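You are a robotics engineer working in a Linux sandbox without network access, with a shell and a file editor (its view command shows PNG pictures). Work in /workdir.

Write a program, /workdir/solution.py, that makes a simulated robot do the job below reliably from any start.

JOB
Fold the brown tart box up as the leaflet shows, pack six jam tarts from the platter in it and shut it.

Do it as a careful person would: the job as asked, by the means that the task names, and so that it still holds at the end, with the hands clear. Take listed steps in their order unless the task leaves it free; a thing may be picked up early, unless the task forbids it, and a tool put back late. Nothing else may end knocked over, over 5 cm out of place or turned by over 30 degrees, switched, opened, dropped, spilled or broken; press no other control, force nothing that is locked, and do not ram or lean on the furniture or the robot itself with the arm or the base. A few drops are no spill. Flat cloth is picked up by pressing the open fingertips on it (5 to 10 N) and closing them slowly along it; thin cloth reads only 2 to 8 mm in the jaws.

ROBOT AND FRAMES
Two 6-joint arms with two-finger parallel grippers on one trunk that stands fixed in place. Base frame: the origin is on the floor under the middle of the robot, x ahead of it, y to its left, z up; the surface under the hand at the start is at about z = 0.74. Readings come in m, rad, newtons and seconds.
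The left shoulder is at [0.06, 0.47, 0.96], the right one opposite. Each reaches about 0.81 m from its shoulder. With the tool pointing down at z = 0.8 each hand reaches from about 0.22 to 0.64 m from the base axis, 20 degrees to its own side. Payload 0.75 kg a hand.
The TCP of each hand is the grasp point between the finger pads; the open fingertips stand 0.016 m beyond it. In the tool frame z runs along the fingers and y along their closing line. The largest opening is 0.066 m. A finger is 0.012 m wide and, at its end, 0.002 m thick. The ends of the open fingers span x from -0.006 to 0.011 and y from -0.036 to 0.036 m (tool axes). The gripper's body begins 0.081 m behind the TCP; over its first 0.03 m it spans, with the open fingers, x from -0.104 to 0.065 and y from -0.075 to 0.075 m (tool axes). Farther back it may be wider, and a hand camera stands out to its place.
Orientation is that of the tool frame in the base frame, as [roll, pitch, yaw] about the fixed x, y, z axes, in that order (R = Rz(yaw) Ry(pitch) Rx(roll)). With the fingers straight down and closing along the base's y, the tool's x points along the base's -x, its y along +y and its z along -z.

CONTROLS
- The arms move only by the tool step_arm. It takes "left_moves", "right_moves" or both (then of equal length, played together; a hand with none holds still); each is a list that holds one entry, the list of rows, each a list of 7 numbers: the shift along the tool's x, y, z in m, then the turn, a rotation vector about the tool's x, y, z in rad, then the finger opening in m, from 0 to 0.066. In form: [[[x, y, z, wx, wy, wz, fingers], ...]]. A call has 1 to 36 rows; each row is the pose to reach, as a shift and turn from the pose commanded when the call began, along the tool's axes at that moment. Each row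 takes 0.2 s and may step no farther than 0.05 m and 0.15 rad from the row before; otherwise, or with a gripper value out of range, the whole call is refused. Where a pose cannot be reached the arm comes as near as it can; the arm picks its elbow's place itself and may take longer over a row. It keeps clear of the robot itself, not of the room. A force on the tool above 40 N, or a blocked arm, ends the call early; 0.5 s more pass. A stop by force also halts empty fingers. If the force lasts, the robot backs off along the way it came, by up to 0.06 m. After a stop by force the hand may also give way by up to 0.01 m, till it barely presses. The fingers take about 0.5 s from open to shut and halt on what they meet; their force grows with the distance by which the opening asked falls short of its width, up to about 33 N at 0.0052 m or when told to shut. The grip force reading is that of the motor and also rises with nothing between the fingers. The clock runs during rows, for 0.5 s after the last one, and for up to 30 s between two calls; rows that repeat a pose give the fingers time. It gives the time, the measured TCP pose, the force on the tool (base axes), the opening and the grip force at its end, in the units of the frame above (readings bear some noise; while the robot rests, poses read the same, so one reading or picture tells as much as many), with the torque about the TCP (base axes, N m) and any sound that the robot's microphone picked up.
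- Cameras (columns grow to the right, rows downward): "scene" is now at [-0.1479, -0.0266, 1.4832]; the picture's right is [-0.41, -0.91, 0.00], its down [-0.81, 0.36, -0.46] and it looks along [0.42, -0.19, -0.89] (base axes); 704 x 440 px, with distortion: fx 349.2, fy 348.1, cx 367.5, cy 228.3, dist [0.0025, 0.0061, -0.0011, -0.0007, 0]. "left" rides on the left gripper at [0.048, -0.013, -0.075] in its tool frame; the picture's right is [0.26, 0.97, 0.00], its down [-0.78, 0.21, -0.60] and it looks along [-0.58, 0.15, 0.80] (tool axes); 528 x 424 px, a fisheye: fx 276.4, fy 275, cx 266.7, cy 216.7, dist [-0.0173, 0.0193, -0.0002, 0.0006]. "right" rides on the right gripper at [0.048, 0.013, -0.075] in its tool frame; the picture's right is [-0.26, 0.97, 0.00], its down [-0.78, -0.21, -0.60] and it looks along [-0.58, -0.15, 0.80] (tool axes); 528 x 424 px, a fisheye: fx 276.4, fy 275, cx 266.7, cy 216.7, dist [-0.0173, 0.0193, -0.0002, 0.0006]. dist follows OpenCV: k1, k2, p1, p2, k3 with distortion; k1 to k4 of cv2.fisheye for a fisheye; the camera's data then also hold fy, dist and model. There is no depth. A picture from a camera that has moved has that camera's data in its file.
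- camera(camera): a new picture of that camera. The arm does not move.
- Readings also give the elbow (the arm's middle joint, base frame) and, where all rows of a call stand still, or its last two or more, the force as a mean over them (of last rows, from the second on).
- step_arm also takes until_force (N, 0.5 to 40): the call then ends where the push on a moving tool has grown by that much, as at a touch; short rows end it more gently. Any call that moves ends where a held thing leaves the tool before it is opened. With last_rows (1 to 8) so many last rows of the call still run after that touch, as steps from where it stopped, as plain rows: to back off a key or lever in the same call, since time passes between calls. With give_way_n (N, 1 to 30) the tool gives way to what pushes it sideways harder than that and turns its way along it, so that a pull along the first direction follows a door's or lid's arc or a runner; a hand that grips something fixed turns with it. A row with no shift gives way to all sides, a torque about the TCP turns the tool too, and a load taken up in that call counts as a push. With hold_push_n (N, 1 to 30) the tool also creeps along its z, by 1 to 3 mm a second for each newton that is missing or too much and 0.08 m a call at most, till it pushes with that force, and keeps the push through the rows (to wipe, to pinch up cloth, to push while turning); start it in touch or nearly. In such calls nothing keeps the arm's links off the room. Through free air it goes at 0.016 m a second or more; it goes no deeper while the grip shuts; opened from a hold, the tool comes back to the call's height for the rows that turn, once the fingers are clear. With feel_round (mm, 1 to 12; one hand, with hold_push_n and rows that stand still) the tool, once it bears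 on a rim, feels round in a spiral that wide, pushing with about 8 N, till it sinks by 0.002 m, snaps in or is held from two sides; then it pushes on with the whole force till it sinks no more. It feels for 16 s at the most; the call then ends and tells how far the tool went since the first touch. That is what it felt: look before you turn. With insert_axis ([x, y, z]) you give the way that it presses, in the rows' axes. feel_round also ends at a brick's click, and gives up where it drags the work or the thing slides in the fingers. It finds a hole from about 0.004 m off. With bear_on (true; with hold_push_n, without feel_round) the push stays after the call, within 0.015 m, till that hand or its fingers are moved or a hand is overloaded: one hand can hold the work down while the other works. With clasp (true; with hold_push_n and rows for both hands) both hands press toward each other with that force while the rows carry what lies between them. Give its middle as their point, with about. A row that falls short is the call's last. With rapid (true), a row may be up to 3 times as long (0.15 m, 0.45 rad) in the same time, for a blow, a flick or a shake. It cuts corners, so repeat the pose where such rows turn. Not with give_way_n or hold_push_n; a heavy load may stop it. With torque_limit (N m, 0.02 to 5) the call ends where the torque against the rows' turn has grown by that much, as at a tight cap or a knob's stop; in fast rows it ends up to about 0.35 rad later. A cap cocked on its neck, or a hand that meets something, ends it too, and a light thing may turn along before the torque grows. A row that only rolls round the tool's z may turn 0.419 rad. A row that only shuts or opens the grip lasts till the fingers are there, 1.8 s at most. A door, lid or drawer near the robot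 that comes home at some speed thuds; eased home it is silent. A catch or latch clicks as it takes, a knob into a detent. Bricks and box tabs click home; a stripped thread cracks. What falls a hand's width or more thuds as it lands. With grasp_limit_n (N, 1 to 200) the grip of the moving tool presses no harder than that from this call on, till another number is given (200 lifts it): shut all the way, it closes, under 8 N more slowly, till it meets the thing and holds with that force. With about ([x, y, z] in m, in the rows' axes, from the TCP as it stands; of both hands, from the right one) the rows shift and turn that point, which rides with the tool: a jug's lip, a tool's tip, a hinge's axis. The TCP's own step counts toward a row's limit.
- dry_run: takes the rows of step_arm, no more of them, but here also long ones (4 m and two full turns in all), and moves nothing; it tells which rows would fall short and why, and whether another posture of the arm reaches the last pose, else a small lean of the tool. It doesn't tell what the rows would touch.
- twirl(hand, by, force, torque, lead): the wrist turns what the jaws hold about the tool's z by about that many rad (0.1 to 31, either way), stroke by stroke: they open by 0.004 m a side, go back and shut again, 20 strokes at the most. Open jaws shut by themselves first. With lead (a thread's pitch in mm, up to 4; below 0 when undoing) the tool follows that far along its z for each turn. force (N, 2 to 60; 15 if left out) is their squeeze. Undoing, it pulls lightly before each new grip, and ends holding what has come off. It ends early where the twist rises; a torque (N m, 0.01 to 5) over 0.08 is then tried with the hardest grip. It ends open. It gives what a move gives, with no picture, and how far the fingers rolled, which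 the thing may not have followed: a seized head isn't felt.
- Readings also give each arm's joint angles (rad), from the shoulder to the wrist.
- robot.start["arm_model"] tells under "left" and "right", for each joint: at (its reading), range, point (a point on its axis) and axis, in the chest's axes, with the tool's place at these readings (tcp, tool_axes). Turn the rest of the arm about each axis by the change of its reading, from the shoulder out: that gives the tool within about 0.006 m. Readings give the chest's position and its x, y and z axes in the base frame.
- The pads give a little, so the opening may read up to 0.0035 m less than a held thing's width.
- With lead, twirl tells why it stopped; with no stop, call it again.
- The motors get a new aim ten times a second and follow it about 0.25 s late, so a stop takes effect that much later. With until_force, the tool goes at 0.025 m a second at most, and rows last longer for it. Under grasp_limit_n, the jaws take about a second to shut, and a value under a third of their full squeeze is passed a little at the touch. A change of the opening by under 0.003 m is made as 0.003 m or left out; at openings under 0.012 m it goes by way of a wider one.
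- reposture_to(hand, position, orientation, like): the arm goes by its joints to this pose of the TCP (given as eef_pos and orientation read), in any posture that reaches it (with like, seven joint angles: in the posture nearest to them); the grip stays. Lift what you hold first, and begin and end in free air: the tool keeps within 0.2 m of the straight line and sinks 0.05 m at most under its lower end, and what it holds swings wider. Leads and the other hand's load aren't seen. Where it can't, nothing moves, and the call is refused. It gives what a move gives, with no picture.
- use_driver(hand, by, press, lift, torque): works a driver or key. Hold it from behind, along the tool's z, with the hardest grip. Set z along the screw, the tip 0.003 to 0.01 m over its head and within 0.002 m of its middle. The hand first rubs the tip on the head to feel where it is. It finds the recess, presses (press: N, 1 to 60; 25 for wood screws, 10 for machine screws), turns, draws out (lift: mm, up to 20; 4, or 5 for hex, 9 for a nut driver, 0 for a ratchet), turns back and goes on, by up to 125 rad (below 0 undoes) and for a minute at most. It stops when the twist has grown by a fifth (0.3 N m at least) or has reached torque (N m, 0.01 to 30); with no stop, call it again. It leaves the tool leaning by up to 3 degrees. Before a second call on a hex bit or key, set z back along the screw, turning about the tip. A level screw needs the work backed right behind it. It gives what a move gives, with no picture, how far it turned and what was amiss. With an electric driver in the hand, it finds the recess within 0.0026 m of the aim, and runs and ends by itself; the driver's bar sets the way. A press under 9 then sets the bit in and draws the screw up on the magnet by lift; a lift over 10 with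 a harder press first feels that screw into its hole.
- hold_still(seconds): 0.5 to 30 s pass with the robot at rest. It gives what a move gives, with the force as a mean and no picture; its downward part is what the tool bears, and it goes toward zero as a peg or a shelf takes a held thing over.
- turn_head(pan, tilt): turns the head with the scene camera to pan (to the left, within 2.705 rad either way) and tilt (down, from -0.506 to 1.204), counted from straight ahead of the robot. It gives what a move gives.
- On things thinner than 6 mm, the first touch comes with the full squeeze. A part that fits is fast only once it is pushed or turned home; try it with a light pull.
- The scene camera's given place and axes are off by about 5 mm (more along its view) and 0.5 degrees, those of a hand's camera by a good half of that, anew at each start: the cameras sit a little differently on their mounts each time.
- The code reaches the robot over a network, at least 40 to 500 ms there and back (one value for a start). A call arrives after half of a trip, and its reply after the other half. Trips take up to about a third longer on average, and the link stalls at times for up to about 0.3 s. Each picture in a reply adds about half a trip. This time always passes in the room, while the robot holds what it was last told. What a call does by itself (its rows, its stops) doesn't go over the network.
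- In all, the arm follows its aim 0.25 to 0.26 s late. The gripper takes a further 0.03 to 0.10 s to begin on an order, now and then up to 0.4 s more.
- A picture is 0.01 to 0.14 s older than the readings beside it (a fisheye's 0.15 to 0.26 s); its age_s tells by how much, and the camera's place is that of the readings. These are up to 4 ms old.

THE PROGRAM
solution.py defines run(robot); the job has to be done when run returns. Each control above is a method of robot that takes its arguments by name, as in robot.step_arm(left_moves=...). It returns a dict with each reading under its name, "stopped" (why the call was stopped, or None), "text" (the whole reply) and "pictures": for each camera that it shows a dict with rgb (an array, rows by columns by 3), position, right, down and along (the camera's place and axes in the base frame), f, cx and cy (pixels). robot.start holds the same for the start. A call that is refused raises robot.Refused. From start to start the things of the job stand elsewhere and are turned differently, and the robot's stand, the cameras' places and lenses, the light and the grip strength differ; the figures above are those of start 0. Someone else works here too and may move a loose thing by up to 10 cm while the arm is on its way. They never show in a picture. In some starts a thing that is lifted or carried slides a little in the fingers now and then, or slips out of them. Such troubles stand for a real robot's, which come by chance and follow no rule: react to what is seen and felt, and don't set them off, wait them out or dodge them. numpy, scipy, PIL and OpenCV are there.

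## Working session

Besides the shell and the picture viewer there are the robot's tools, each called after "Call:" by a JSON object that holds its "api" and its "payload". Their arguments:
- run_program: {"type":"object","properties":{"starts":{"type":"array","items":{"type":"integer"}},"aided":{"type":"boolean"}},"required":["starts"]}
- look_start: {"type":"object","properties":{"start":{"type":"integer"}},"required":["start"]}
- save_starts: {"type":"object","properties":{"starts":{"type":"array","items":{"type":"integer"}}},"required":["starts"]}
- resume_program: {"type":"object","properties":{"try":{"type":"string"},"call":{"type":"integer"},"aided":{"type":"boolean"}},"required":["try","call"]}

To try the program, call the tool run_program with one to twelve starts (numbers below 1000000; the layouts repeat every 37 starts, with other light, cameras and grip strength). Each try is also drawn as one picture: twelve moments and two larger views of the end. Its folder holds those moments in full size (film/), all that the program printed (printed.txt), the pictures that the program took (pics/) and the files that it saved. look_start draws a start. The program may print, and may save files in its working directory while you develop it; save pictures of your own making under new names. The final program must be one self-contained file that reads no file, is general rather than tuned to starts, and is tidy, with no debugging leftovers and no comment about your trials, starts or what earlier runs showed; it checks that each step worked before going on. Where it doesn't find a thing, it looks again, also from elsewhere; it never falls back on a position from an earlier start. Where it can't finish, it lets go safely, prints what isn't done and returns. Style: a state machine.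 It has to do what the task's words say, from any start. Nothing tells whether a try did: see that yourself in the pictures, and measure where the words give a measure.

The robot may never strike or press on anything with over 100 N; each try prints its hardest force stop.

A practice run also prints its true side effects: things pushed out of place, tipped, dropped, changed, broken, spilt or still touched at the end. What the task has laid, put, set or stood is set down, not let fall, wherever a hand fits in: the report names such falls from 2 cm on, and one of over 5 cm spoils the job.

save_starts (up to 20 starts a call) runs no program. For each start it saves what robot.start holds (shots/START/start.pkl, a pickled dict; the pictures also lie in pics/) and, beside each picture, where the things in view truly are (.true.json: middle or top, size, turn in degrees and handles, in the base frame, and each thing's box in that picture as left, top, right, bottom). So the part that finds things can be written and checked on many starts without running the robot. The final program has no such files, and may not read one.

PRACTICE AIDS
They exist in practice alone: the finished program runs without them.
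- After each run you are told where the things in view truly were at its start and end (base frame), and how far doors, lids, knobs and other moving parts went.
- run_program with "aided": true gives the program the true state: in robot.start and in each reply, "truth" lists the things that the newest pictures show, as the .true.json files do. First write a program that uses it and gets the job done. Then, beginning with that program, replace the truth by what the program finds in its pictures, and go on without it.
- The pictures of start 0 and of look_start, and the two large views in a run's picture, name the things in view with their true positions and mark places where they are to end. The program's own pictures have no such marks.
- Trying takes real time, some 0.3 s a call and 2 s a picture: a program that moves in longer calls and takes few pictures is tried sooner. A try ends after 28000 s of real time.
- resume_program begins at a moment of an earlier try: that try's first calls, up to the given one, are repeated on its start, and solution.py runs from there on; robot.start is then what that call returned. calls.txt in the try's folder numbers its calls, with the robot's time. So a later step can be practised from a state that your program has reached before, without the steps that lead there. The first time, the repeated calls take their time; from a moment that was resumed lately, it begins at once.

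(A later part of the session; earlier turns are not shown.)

```bash
cd /workdir/runs/046_start3; ls -l --time-style=full-iso . | awk '{print $7,$9}' | sort | head -40; head -30 printed.txt; head -50 calls.txt | cut -c1-120
```

```text
 
00:00:00.000000000 calls.txt
00:00:00.000000000 film.png
09:47:03.222752451 solution.py
09:48:41.256699890 state_32.pkl
09:48:55.680695250 o036_loc.png
09:49:52.933115427 state_56.pkl
09:50:01.140698011 o059_loc.png
09:50:56.490352006 state_77.pkl
09:51:01.456700556 o080_loc.png
09:52:03.886692412 state_102.pkl
09:52:08.916703401 o105_loc.png
09:53:21.360030065 pics
09:53:21.372706457 printed.txt
09:53:21.372706457 state_129.pkl
09:53:47.156707544 film
0.9281591773033142 0.8135593220338984
2 0.92 326 [-0.15 -0.11  0.22  2.54 -1.27 -3.03] [0.41 0.79 2.63] [ 441.56 -205.01  741.5 ] -6.88 [-1.75  0.58 -1.28]
2 0.98 274 [-0.53 -0.19  0.16  2.52 -0.97 -3.69] [0.02 0.82 2.46] [ 442.43 -208.03  741.5 ] -6.8 [-2.68  1.13  0.74]
2 0.93 245 [-0.46 -0.35  0.52  2.47 -1.1  -3.52] [0.39 0.99 2.59] [ 440.59 -208.49  741.5 ] -6.91 [ 2.3  -2.34  0.54]
2 0.9 331 [-0.37 -0.19  0.24  2.48 -0.89 -3.42] [0.36 0.61 2.66] [ 440.16 -208.31  741.5 ] -6.95 [-0.39 -0.44  0.29]
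2 0.92 271 [-0.36 -0.24  0.47  2.43 -0.99 -3.39] [0.53 0.56 2.71] [ 439.95 -208.46  741.49] -6.96 [1.16 0.41 0.39]
back=0.0 far back ear=0.0 far side=0.0 near back ear=0.0 lid=0.0 near side=0.0 far wing=0.0 near wing=0.0 box=[0.439, -0.214, 0.742] -7.0 tilt 0
2 0.92 449 [ 0.16 -0.14  0.29 -1.98 -0.08  1.12] [-0.89  0.   -0.61] [ 441.91 -211.28  741.49] -7.38
2 0.97 291 [ 0.13  0.01  0.25 -1.9  -0.14  1.13] [-0.22 -0.12 -1.01] [ 441.75 -211.08  741.49] -7.34
   ! 26 step_arm ['left hand out of reach, approached as far as the arm can: row 13 (row 13: joint 2 at its end (1 is at the shoulder); short by 0.012 m and 0.105 rad)']
2 0.93 497 [ 0.14 -0.13  0.32 -1.67 -0.19  1.01] [ 0.1  -0.11 -1.05] [ 441.67 -210.94  741.49] -7.32
2 0.92 504 [ 0.13 -0.23  0.21 -1.62 -0.22  0.82] [-0.15 -0.28 -1.17] [ 441.75 -211.01  741.49] -7.35
== saved  at call 32
   margin (np.float64(0.20198858672381914), 1)
44 grip th -2.5 a 9.6 z 2.8 ang None w 59.0 sq 5.0 F [-0.67 -1.09 15.5 ]
45 rock 2 th 1.5 a 9.3 z 2.9 ang None w 58.7 sq 3.7 F [-2.12  0.03 15.5 ]
46 rock 8 th 7.4 a 9.6 z 3.2 ang None w 58.5 sq 3.3 F [-1.8  -0.94 17.3 ]
47 rock 14 th 13.5 a 7.5 z 3.4 ang None w 56.0 sq 9.4 F [-3.65 -2.99 16.4 ]
48 rock 20 th 19.6 a 7.5 z 3.3 ang None w 55.5 sq 5.0 F [-5.46 -3.02 19.7 ]
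49 rock 26 th 25.2 a 7.6 z 3.6 ang None w 55.0 sq 3.8 F [-4.25 -3.06 19.3 ]
50 rock 31 th 30.0 a 7.8 z 3.6 ang None w 54.5 sq 4.8 F [-5.4  -3.51 20.3 ]
52 rock 36 th 35.1 a 7.7 z 3.9 ang [-0.1, 43.2] w 53.7 sq 4.2 F [-5.1  -3.47 19.8 ]
56 rest th 19.9 a 8.7 z 66.6 ang [-0.0, 17.0] w 66.0 sq 0.0 F [ 0.   -0.81 -1.8 ]
== saved  at call 56
   margin (np.float64(0.21504122589933203), -1)
65 grip th -2.8 a 13.4 z 3.2 ang None w 54.5 sq 9.4 F [ 1.22  0.67 18.  ]
66 rock 0 th -0.5 a 13.4 z 3.0 ang None w 54.2 sq 9.3 F [-1.04 -0.54 18.2 ]
67 rock 4 th 3.6 a 13.6 z 3.0 ang None w 54.0 sq 10.0 F [ 1.58  1.02 17.7 ]
68 rock 8 th 7.5 a 13.0 z 2.8 ang None w 53.7 sq 10.0 F [ 3.11  1.63 19.1 ]
69 rock 12 th 11.4 a 13.1 z 3.0 ang None w 53.2 sq 9.9 F [ 2.35  0.52 19.3 ]
1 1.4 s reposture_to
2 3.5 s reposture_to
3 3.7 s camera
4 7.1 s step_arm
5 7.3 s camera
6 8.8 s hold_still
7 11.0 s step_arm
8 11.2 s camera
9 12.5 s hold_still
10 16.1 s step_arm
11 16.4 s camera
12 17.7 s hold_still
13 22.5 s step_arm
14 22.7 s camera
15 24.0 s hold_still
16 29.4 s step_arm
17 29.6 s camera
18 31.0 s hold_still
19 34.8 s step_arm
20 38.3 s step_arm
21 38.5 s camera
22 39.8 s hold_still
23 42.3 s step_arm
24 42.5 s camera
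25 43.8 s hold_still
26 47.2 s step_arm
27 47.4 s camera
28 48.7 s hold_still
29 53.2 s step_arm
30 53.4 s camera
31 54.7 s hold_still
32 59.5 s step_arm
33 64.8 s step_arm
34 66.3 s step_arm
35 66.5 s camera
36 67.8 s hold_still
37 69.3 s step_arm
38 70.4 s step_arm
39 71.5 s step_arm
40 72.6 s step_arm
41 73.7 s step_arm
42 74.7 s step_arm
43 75.8 s step_arm
44 78.2 s step_arm
45 79.1 s step_arm
46 80.0 s step_arm
47 81.4 s step_arm
48 82.8 s step_arm
49 83.7 s step_arm
50 84.7 s step_arm
```

View /workdir/runs/046_start3/film.png

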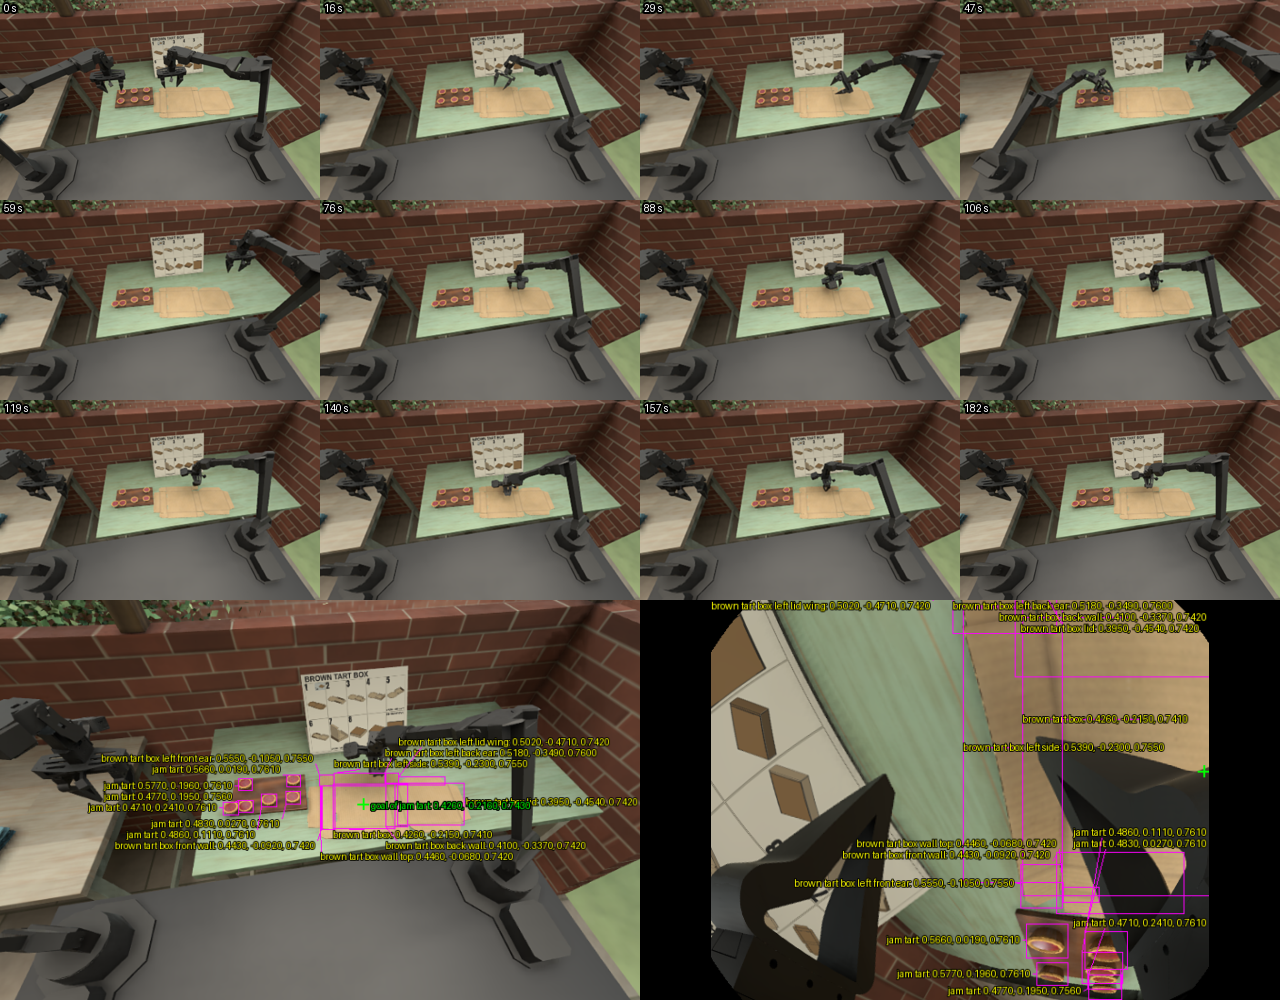

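```bash
cd /workdir; cp solution.py /tmp/s046.py; cat > solution.py <<'E'
import time
def run(robot):
    t=time.time()
    robot.hold_still(seconds=10);t1=time.time()
    robot.step_arm(right_moves=[[[0,0,0.001*k,0,0,0,.066] for k in range(1,37)]]);t2=time.time()
    robot.camera(camera='right');t3=time.time()
    robot.camera(camera='scene');t4=time.time()
    print('%.1f hold10 %.1f rows36 %.1f cam %.1f scene %.1f'%(t%10000,t1-t,t2-t1,t3-t2,t4-t3))
E
```

```text
(no output)
```

Call:
{"api": "run_program", "payload": {"starts": [3,4,5,6,7,8], "aided": true}}

```text
start 3: the program ran to its end; ended at 19 s after 4 calls; force stops 0; side effects: none; picture: runs/047_start3/film.png
truly, at the start (base frame, m): brown tart box middle [0.439, -0.214, 0.742], turned 173.0 degrees; jam tart middle [0.573, 0.11, 0.761], turned 18.0 degrees; brown tart box inside top [0.438, -0.215, 0.743], turned 173.0 degrees; jam tart middle [0.577, 0.196, 0.761], turned 42.0 degrees; jam tart middle [0.566, 0.018, 0.761], turned 32.0 degrees; jam tart middle [0.491, 0.204, 0.761], turned 78.0 degrees; jam tart middle [0.486, 0.11, 0.761], turned 1.0 degrees; jam tart middle [0.483, 0.027, 0.761], turned 43.0 degrees; brown tart box front wall middle [0.454, -0.091, 0.742], turned to -0.1 degrees (shut 90.0, open 0.0); brown tart box right front ear middle [0.338, -0.074, 0.742], turned to 0.0 degrees (shut 90.0, open 0.0); brown tart box wall top middle [0.458, -0.067, 0.742], turned to -0.0 degrees (shut 90.0, open 0.0); brown tart box right side middle [0.321, -0.198, 0.742], turned to 0.0 degrees (shut 90.0, open 0.0); brown tart box inner wall middle [0.461, -0.042, 0.742], turned to -0.0 degrees (shut 90.0, open 0.0); brown tart box left front ear middle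 [0.572, -0.104, 0.742], turned to 0.0 degrees (shut 90.0, open 0.0); brown tart box left side middle [0.556, -0.229, 0.742], turned to 0.0 degrees (shut 90.0, open 0.0); platter middle [0.529, 0.111, 0.745], turned -3.0 degrees
truly, at the end (base frame, m): brown tart box middle [0.439, -0.214, 0.742], turned 173.0 degrees; jam tart middle [0.573, 0.11, 0.761], turned 18.0 degrees; brown tart box inside top [0.438, -0.215, 0.743], turned 173.0 degrees; jam tart middle [0.577, 0.196, 0.761], turned 42.0 degrees; jam tart middle [0.566, 0.018, 0.761], turned 32.0 degrees; jam tart middle [0.491, 0.204, 0.761], turned 78.0 degrees; jam tart middle [0.486, 0.11, 0.761], turned 1.0 degrees; jam tart middle [0.483, 0.027, 0.761], turned 43.0 degrees; brown tart box front wall middle [0.454, -0.091, 0.742], turned to -0.1 degrees (shut 90.0, open 0.0); brown tart box right front ear middle [0.338, -0.074, 0.742], turned to 0.0 degrees (shut 90.0, open 0.0); brown tart box wall top middle [0.458, -0.067, 0.742], turned to -0.0 degrees (shut 90.0, open 0.0); brown tart box right side middle [0.321, -0.198, 0.742], turned to 0.0 degrees (shut 90.0, open 0.0); brown tart box inner wall middle [0.461, -0.042, 0.742], turned to -0.0 degrees (shut 90.0, open 0.0); brown tart box left front ear middle [0.572, -0.104, 0.742], turned to 0.0 degrees (shut 90.0, open 0.0); brown tart box left side middle [0.556, -0.229, 0.742], turned to 0.0 degrees (shut 90.0, open 0.0); brown tart box back wall middle [0.423, -0.336, 0.742], turned to 0.0 degrees (shut 90.0, open 0.0)
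truly, parts that move: brown tart box front wall turns from 90 (shut) to 0 (open) degrees: -0.1 at the start, -0.1 to -0.1 on the way, -0.1 at the end; brown tart box right front ear turns from 90 (shut) to 0 (open) degrees: 0 at the start, 0 to 0 on the way, 0 at the end; brown tart box wall top turns from 90 (shut) to 0 (open) degrees: -0 at the start, -0 to -0 on the way, -0 at the end; brown tart box right side turns from 90 (shut) to 0 (open) degrees: 0 at the start, 0 to 0 on the way, 0 at the end; brown tart box inner wall turns from 90 (shut) to 0 (open) degrees: -0 at the start, -0 to -0 on the way, -0 at the end; brown tart box left front ear turns from 90 (shut) to 0 (open) degrees: 0 at the start, 0 to 0 on the way, 0 at the end; brown tart box left side turns from 90 (shut) to 0 (open) degrees: 0 at the start, 0 to 0 on the way, 0 at the end; brown tart box back wall turns from 90 (shut) to 0 (open) degrees: 0 at the start, 0 to 0 on the way, 0 at the end
1702.8 hold10 13.5 rows36 11.9 cam 1.4 scene 1.0

start 4: the program ran to its end; ended at 20 s after 4 calls; force stops 0; side effects: none; picture: runs/047_start4/film.png
truly, at the start (base frame, m): brown tart box middle [0.413, -0.037, 0.741], turned 155.0 degrees; jam tart middle [0.37, 0.235, 0.761], turned 78.0 degrees; brown tart box inside top [0.413, -0.039, 0.743], turned 155.0 degrees; jam tart middle [0.308, 0.343, 0.761], turned 118.0 degrees; jam tart middle [0.391, 0.32, 0.761], turned 95.0 degrees; jam tart middle [0.451, 0.213, 0.761], turned 120.0 degrees; jam tart middle [0.281, 0.261, 0.761], turned 155.0 degrees; jam tart middle [0.478, 0.292, 0.761], turned 108.0 degrees; brown tart box right side middle [0.306, 0.012, 0.741], turned to 0.0 degrees (shut 90.0, open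 0.0); brown tart box right back ear middle [0.255, -0.099, 0.741], turned to 0.0 degrees (shut 90.0, open 0.0); brown tart box right front ear middle [0.359, 0.126, 0.741], turned to 0.0 degrees (shut 90.0, open 0.0); platter middle [0.38, 0.277, 0.745], turned 74.0 degrees; brown tart box back wall middle [0.361, -0.149, 0.741], turned to 0.0 degrees (shut 90.0, open 0.0); brown tart box front wall middle [0.465, 0.075, 0.741], turned to -0.0 degrees (shut 90.0, open 0.0); brown tart box wall top middle [0.476, 0.097, 0.741], turned to 0.0 degrees (shut 90.0, open 0.0); brown tart box inner wall middle [0.486, 0.119, 0.741], turned to 0.0 degrees (shut 90.0, open 0.0)
truly, at the end (base frame, m): brown tart box middle [0.413, -0.037, 0.741], turned 155.0 degrees; jam tart middle [0.37, 0.235, 0.761], turned 78.0 degrees; brown tart box inside top [0.413, -0.039, 0.743], turned 155.0 degrees; jam tart middle [0.308, 0.343, 0.761], turned 118.0 degrees; jam tart middle [0.391, 0.32, 0.761], turned 95.0 degrees; jam tart middle [0.451, 0.213, 0.761], turned 120.0 degrees; jam tart middle [0.281, 0.261, 0.761], turned 155.0 degrees; jam tart middle [0.478, 0.292, 0.761], turned 108.0 degrees; brown tart box right side middle [0.306, 0.012, 0.741], turned to 0.0 degrees (shut 90.0, open 0.0); brown tart box right back ear middle [0.255, -0.099, 0.741], turned to 0.0 degrees (shut 90.0, open 0.0); brown tart box right front ear middle [0.359, 0.126, 0.741], turned to 0.0 degrees (shut 90.0, open 0.0); brown tart box back wall middle [0.361, -0.149, 0.741], turned to 0.0 degrees (shut 90.0, open 0.0); brown tart box front wall middle [0.465, 0.075, 0.741], turned to -0.0 degrees (shut 90.0, open 0.0); platter middle [0.38, 0.277, 0.745], turned 74.0 degrees; brown tart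 box wall top middle [0.476, 0.097, 0.741], turned to 0.0 degrees (shut 90.0, open 0.0); brown tart box inner wall middle [0.486, 0.119, 0.741], turned to 0.0 degrees (shut 90.0, open 0.0)
truly, parts that move: brown tart box right side turns from 90 (shut) to 0 (open) degrees: 0 at the start, 0 to 0 on the way, 0 at the end; brown tart box right back ear turns from 90 (shut) to 0 (open) degrees: 0 at the start, 0 to 0 on the way, 0 at the end; brown tart box right front ear turns from 90 (shut) to 0 (open) degrees: 0 at the start, 0 to 0 on the way, 0 at the end; brown tart box back wall turns from 90 (shut) to 0 (open) degrees: 0 at the start, 0 to 0 on the way, 0 at the end; brown tart box front wall turns from 90 (shut) to 0 (open) degrees: -0 at the start, -0 to -0 on the way, -0 at the end; brown tart box wall top turns from 90 (shut) to 0 (open) degrees: 0 at the start, 0 to 0 on the way, 0 at the end; brown tart box inner wall turns from 90 (shut) to 0 (open) degrees: 0 at the start, 0 to 0 on the way, 0 at the end
1678.1 hold10 10.4 rows36 9.3 cam 1.7 scene 1.6

start 5: the program ran to its end; ended at 19 s after 4 calls; force stops 0; side effects: none; picture: runs/047_start5/film.png
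truly, at the start (base frame, m): brown tart box middle [0.441, -0.23, 0.741], turned -170.0 degrees; jam tart middle [0.372, 0.073, 0.761], turned -71.0 degrees; brown tart box inside top [0.441, -0.232, 0.743], turned -170.0 degrees; jam tart middle [0.465, 0.156, 0.761], turned -12.0 degrees; jam tart middle [0.288, 0.162, 0.761], turned -46.0 degrees; jam tart middle [0.458, 0.07, 0.761], turned -48.0 degrees; jam tart middle [0.28, 0.08, 0.761], turned -58.0 degrees; jam tart middle [0.372, 0.16, 0.761], turned -88.0 degrees; platter middle [0.373, 0.117, 0.745], turned -92.0 degrees; brown tart box right front ear middle [0.303, -0.127, 0.741], turned to 0.0 degrees (shut 90.0, open 0.0); brown tart box wall top middle [0.416, -0.084, 0.741], turned to 0.0 degrees (shut 90.0, open 0.0); brown tart box front wall middle [0.42, -0.109, 0.741], turned to -0.0 degrees (shut 90.0, open 0.0); brown tart box inner wall middle [0.412, -0.06, 0.741], turned to 0.0 degrees (shut 90.0, open 0.0); brown tart box right side middle [0.324, -0.25, 0.741], turned to 0.0 degrees (shut 90.0, open 0.0); brown tart box left front ear middle [0.536, -0.087, 0.741], turned to 0.0 degrees (shut 90.0, open 0.0); brown tart box left side middle [0.557, -0.211, 0.741], turned to 0.0 degrees (shut 90.0, open 0.0)
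truly, at the end (base frame, m): brown tart box middle [0.441, -0.23, 0.741], turned -170.0 degrees; jam tart middle [0.372, 0.073, 0.761], turned -71.0 degrees; brown tart box inside top [0.441, -0.232, 0.743], turned -170.0 degrees; jam tart middle [0.465, 0.156, 0.761], turned -12.0 degrees; jam tart middle [0.288, 0.162, 0.761], turned -46.0 degrees; jam tart middle [0.458, 0.07, 0.761], turned -48.0 degrees; jam tart middle [0.28, 0.08, 0.761], turned -58.0 degrees; jam tart middle [0.372, 0.16, 0.761], turned -88.0 degrees; platter middle [0.373, 0.117, 0.745], turned -92.0 degrees; brown tart box right front ear middle [0.303, -0.127, 0.741], turned to 0.0 degrees (shut 90.0, open 0.0); brown tart box wall top middle [0.416, -0.084, 0.741], turned to 0.0 degrees (shut 90.0, open 0.0); brown tart box front wall middle [0.42, -0.109, 0.741], turned to -0.0 degrees (shut 90.0, open 0.0); brown tart box inner wall middle [0.412, -0.06, 0.741], turned to 0.0 degrees (shut 90.0, open 0.0); brown tart box right side middle [0.324, -0.25, 0.741], turned to 0.0 degrees (shut 90.0, open 0.0); brown tart box left front ear middle [0.536, -0.087, 0.741], turned to 0.0 degrees (shut 90.0, open 0.0); brown tart box left side middle [0.557, -0.211, 0.741], turned to 0.0 degrees (shut 90.0, open 0.0)
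truly, parts that move: brown tart box right front ear turns from 90 (shut) to 0 (open) degrees: 0 at the start, 0 to 0 on the way, 0 at the end; brown tart box wall top turns from 90 (shut) to 0 (open) degrees: 0 at the start, 0 to 0 on the way, 0 at the end; brown tart box front wall turns from 90 (shut) to 0 (open) degrees: -0 at the start, -0 to -0 on the way, -0 at the end; brown tart box inner wall turns from 90 (shut) to 0 (open) degrees: 0 at the start, 0 to 0 on the way, 0 at the end; brown tart box right side turns from 90 (shut) to 0 (open) degrees: 0 at the start, 0 to 0 on the way, 0 at the end; brown tart box left front ear turns from 90 (shut) to 0 (open) degrees: 0 at the start, 0 to 0 on the way, 0 at the end; brown tart box left side turns from 90 (shut) to 0 (open) degrees: 0 at the start, 0 to 0 on the way, 0 at the end
1700.7 hold10 12.7 rows36 9.5 cam 1.3 scene 1.1

start 6: the program ran to its end; ended at 19 s after 4 calls; force stops 0; side effects: none; picture: runs/047_start6/film.png
truly, at the start (base frame, m): brown tart box middle [0.374, -0.242, 0.741], turned -170.0 degrees; jam tart middle [0.372, 0.052, 0.761], turned -72.0 degrees; brown tart box inside top [0.375, -0.243, 0.743], turned -170.0 degrees; jam tart middle [0.289, 0.142, 0.761], turned -46.0 degrees; jam tart middle [0.466, 0.135, 0.761], turned -12.0 degrees; jam tart middle [0.373, 0.14, 0.761], turned -88.0 degrees; jam tart middle [0.458, 0.048, 0.761], turned -48.0 degrees; jam tart middle [0.281, 0.06, 0.761], turned -58.0 degrees; platter middle [0.373, 0.097, 0.745], turned -93.0 degrees; brown tart box right front ear middle [0.237, -0.137, 0.741], turned to 0.0 degrees (shut 90.0, open 0.0); brown tart box wall top middle [0.35, -0.095, 0.741], turned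 to 0.0 degrees (shut 90.0, open 0.0); brown tart box inner wall middle [0.346, -0.071, 0.741], turned to 0.0 degrees (shut 90.0, open 0.0); brown tart box front wall middle [0.354, -0.12, 0.741], turned to -0.0 degrees (shut 90.0, open 0.0); brown tart box right side middle [0.258, -0.261, 0.741], turned to 0.0 degrees (shut 90.0, open 0.0); brown tart box left front ear middle [0.47, -0.098, 0.741], turned to 0.0 degrees (shut 90.0, open 0.0); brown tart box left side middle [0.491, -0.222, 0.741], turned to 0.0 degrees (shut 90.0, open 0.0)
truly, at the end (base frame, m): brown tart box middle [0.374, -0.242, 0.741], turned -170.0 degrees; jam tart middle [0.372, 0.052, 0.761], turned -72.0 degrees; brown tart box inside top [0.375, -0.243, 0.743], turned -170.0 degrees; jam tart middle [0.289, 0.142, 0.761], turned -46.0 degrees; jam tart middle [0.466, 0.135, 0.761], turned -12.0 degrees; jam tart middle [0.373, 0.14, 0.761], turned -88.0 degrees; jam tart middle [0.458, 0.048, 0.761], turned -48.0 degrees; jam tart middle [0.281, 0.06, 0.761], turned -58.0 degrees; brown tart box right front ear middle [0.237, -0.137, 0.741], turned to 0.0 degrees (shut 90.0, open 0.0); platter middle [0.373, 0.097, 0.745], turned -93.0 degrees; brown tart box wall top middle [0.35, -0.095, 0.741], turned to 0.0 degrees (shut 90.0, open 0.0); brown tart box inner wall middle [0.346, -0.071, 0.741], turned to 0.0 degrees (shut 90.0, open 0.0); brown tart box front wall middle [0.354, -0.12, 0.741], turned to -0.0 degrees (shut 90.0, open 0.0); brown tart box right side middle [0.258, -0.261, 0.741], turned to 0.0 degrees (shut 90.0, open 0.0); brown tart box left front ear middle [0.47, -0.098, 0.741], turned to 0.0 degrees (shut 90.0, open 0.0); brown tart box left side middle [0.491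, -0.222, 0.741], turned to 0.0 degrees (shut 90.0, open 0.0)
truly, parts that move: brown tart box right front ear turns from 90 (shut) to 0 (open) degrees: 0 at the start, 0 to 0 on the way, 0 at the end; brown tart box wall top turns from 90 (shut) to 0 (open) degrees: 0 at the start, 0 to 0 on the way, 0 at the end; brown tart box inner wall turns from 90 (shut) to 0 (open) degrees: 0 at the start, 0 to 0 on the way, 0 at the end; brown tart box front wall turns from 90 (shut) to 0 (open) degrees: -0 at the start, -0 to -0 on the way, -0 at the end; brown tart box right side turns from 90 (shut) to 0 (open) degrees: 0 at the start, 0 to 0 on the way, 0 at the end; brown tart box left front ear turns from 90 (shut) to 0 (open) degrees: 0 at the start, 0 to 0 on the way, 0 at the end; brown tart box left side turns from 90 (shut) to 0 (open) degrees: 0 at the start, 0 to 0 on the way, 0 at the end
1673.5 hold10 10.9 rows36 12.0 cam 1.6 scene 1.4

start 7: the program ran to its end; ended at 19 s after 4 calls; force stops 0; side effects: none; picture: runs/047_start7/film.png
truly, at the start (base frame, m): brown tart box middle [0.412, -0.185, 0.741], turned 153.0 degrees; jam tart middle [0.566, 0.185, 0.761], turned -50.0 degrees; brown tart box inside top [0.411, -0.187, 0.743], turned 153.0 degrees; jam tart middle [0.441, 0.179, 0.761], turned -110.0 degrees; jam tart middle [0.374, 0.241, 0.761], turned -97.0 degrees; jam tart middle [0.432, 0.3, 0.761], turned -85.0 degrees; jam tart middle [0.496, 0.247, 0.761], turned -127.0 degrees; jam tart middle [0.507, 0.122, 0.761], turned -87.0 degrees; brown tart box right side middle [0.307, -0.131, 0.741], turned to 0.0 degrees (shut 90.0, open 0.0); brown tart box front wall middle [0.469, -0.076, 0.741],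 turned to -0.0 degrees (shut 90.0, open 0.0); brown tart box wall top middle [0.48, -0.054, 0.741], turned to 0.0 degrees (shut 90.0, open 0.0); brown tart box right front ear middle [0.365, -0.02, 0.741], turned to 0.0 degrees (shut 90.0, open 0.0); brown tart box inner wall middle [0.492, -0.032, 0.741], turned to 0.0 degrees (shut 90.0, open 0.0); brown tart box left side middle [0.517, -0.24, 0.741], turned to 0.0 degrees (shut 90.0, open 0.0); brown tart box back wall middle [0.355, -0.295, 0.741], turned to -0.0 degrees (shut 90.0, open 0.0); brown tart box left front ear middle [0.575, -0.129, 0.741], turned to -0.0 degrees (shut 90.0, open 0.0)
truly, at the end (base frame, m): brown tart box middle [0.412, -0.185, 0.741], turned 153.0 degrees; jam tart middle [0.566, 0.185, 0.761], turned -50.0 degrees; brown tart box inside top [0.411, -0.187, 0.743], turned 153.0 degrees; jam tart middle [0.441, 0.179, 0.761], turned -110.0 degrees; jam tart middle [0.374, 0.241, 0.761], turned -97.0 degrees; jam tart middle [0.432, 0.3, 0.761], turned -85.0 degrees; jam tart middle [0.496, 0.247, 0.761], turned -127.0 degrees; jam tart middle [0.507, 0.122, 0.761], turned -87.0 degrees; brown tart box right side middle [0.307, -0.131, 0.741], turned to 0.0 degrees (shut 90.0, open 0.0); brown tart box front wall middle [0.469, -0.076, 0.741], turned to -0.0 degrees (shut 90.0, open 0.0); brown tart box wall top middle [0.48, -0.054, 0.741], turned to 0.0 degrees (shut 90.0, open 0.0); brown tart box right front ear middle [0.365, -0.02, 0.741], turned to 0.0 degrees (shut 90.0, open 0.0); brown tart box inner wall middle [0.492, -0.032, 0.741], turned to 0.0 degrees (shut 90.0, open 0.0); brown tart box left side middle [0.517, -0.24, 0.741], turned to 0.0 degrees (shut 90.0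, open 0.0); brown tart box back wall middle [0.355, -0.295, 0.741], turned to -0.0 degrees (shut 90.0, open 0.0); brown tart box left front ear middle [0.575, -0.129, 0.741], turned to -0.0 degrees (shut 90.0, open 0.0)
truly, parts that move: brown tart box right side turns from 90 (shut) to 0 (open) degrees: 0 at the start, 0 to 0 on the way, 0 at the end; brown tart box front wall turns from 90 (shut) to 0 (open) degrees: -0 at the start, -0 to -0 on the way, -0 at the end; brown tart box wall top turns from 90 (shut) to 0 (open) degrees: 0 at the start, 0 to 0 on the way, 0 at the end; brown tart box right front ear turns from 90 (shut) to 0 (open) degrees: 0 at the start, 0 to 0 on the way, 0 at the end; brown tart box inner wall turns from 90 (shut) to 0 (open) degrees: 0 at the start, 0 to 0 on the way, 0 at the end; brown tart box left side turns from 90 (shut) to 0 (open) degrees: 0 at the start, 0 to 0 on the way, 0 at the end; brown tart box back wall turns from 90 (shut) to 0 (open) degrees: -0 at the start, -0 to -0 on the way, -0 at the end; brown tart box left front ear turns from 90 (shut) to 0 (open) degrees: -0 at the start, -0 to -0 on the way, -0 at the end
1677.6 hold10 14.8 rows36 10.9 cam 1.4 scene 1.1

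start 8: the program ran to its end; ended at 18 s after 4 calls; force stops 0; side effects: none; picture: runs/047_start8/film.png
truly, at the start (base frame, m): brown tart box middle [0.434, -0.112, 0.741], turned 176.0 degrees; jam tart middle [0.464, 0.348, 0.761], turned 64.0 degrees; brown tart box inside top [0.434, -0.113, 0.743], turned 176.0 degrees; jam tart middle [0.493, 0.266, 0.761], turned 40.0 degrees; jam tart middle [0.381, 0.322, 0.761], turned 100.0 degrees; jam tart middle [0.52, 0.179, 0.761], turned 54.0 degrees; jam tart middle [0.411, 0.234, 0.761], turned 24.0 degrees; jam tart middle [0.44, 0.156, 0.761], turned 66.0 degrees; brown tart box right side middle [0.316, -0.104, 0.741], turned to 0.0 degrees (shut 90.0, open 0.0); brown tart box right front ear middle [0.324, 0.021, 0.741], turned to 0.0 degrees (shut 90.0, open 0.0); platter middle [0.451, 0.251, 0.745], turned 19.0 degrees; brown tart box front wall middle [0.441, 0.011, 0.741], turned to -0.0 degrees (shut 90.0, open 0.0); brown tart box wall top middle [0.443, 0.036, 0.741], turned to 0.0 degrees (shut 90.0, open 0.0); brown tart box inner wall middle [0.444, 0.061, 0.741], turned to 0.0 degrees (shut 90.0, open 0.0); brown tart box right back ear middle [0.309, -0.227, 0.741], turned to 0.0 degrees (shut 90.0, open 0.0); brown tart box back wall middle [0.426, -0.235, 0.741], turned to -0.0 degrees (shut 90.0, open 0.0)
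truly, at the end (base frame, m): brown tart box middle [0.434, -0.112, 0.741], turned 176.0 degrees; jam tart middle [0.464, 0.348, 0.761], turned 64.0 degrees; brown tart box inside top [0.434, -0.113, 0.743], turned 176.0 degrees; jam tart middle [0.493, 0.266, 0.761], turned 40.0 degrees; jam tart middle [0.381, 0.322, 0.761], turned 100.0 degrees; jam tart middle [0.52, 0.179, 0.761], turned 54.0 degrees; jam tart middle [0.411, 0.234, 0.761], turned 24.0 degrees; jam tart middle [0.44, 0.156, 0.761], turned 66.0 degrees; brown tart box right side middle [0.316, -0.104, 0.741], turned to 0.0 degrees (shut 90.0, open 0.0); brown tart box right front ear middle [0.324, 0.021, 0.741], turned to 0.0 degrees (shut 90.0, open 0.0); brown tart box front wall middle [0.441, 0.011, 0.741], turned to -0.0 degrees (shut 90.0, open 0.0); brown tart box wall top middle [0.443, 0.036, 0.741], turned to 0.0 degrees (shut 90.0, open 0.0); brown tart box inner wall middle [0.444, 0.061, 0.741], turned to 0.0 degrees (shut 90.0, open 0.0); platter middle [0.451, 0.251, 0.745], turned 19.0 degrees; brown tart box right back ear middle [0.309, -0.227, 0.741], turned to 0.0 degrees (shut 90.0, open 0.0); brown tart box back wall middle [0.426, -0.235, 0.741], turned to -0.0 degrees (shut 90.0, open 0.0)
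truly, parts that move: brown tart box right side turns from 90 (shut) to 0 (open) degrees: 0 at the start, 0 to 0 on the way, 0 at the end; brown tart box right front ear turns from 90 (shut) to 0 (open) degrees: 0 at the start, 0 to 0 on the way, 0 at the end; brown tart box front wall turns from 90 (shut) to 0 (open) degrees: -0 at the start, -0 to -0 on the way, -0 at the end; brown tart box wall top turns from 90 (shut) to 0 (open) degrees: 0 at the start, 0 to 0 on the way, 0 at the end; brown tart box inner wall turns from 90 (shut) to 0 (open) degrees: 0 at the start, 0 to 0 on the way, 0 at the end; brown tart box right back ear turns from 90 (shut) to 0 (open) degrees: 0 at the start, 0 to 0 on the way, 0 at the end; brown tart box back wall turns from 90 (shut) to 0 (open) degrees: -0 at the start, -0 to -0 on the way, -0 at the end
1677.3 hold10 13.1 rows36 10.1 cam 1.4 scene 1.0
```

```bash
cd /workdir; cat runs/04[789]*/printed.txt runs/05*/printed.txt
```

```text
1702.8 hold10 13.5 rows36 11.9 cam 1.4 scene 1.0
1678.1 hold10 10.4 rows36 9.3 cam 1.7 scene 1.6
1700.7 hold10 12.7 rows36 9.5 cam 1.3 scene 1.1
1673.5 hold10 10.9 rows36 12.0 cam 1.6 scene 1.4
1677.6 hold10 14.8 rows36 10.9 cam 1.4 scene 1.1
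1677.3 hold10 13.1 rows36 10.1 cam 1.4 scene 1.0cat: 'runs/05*/printed.txt': No such file or directory
```

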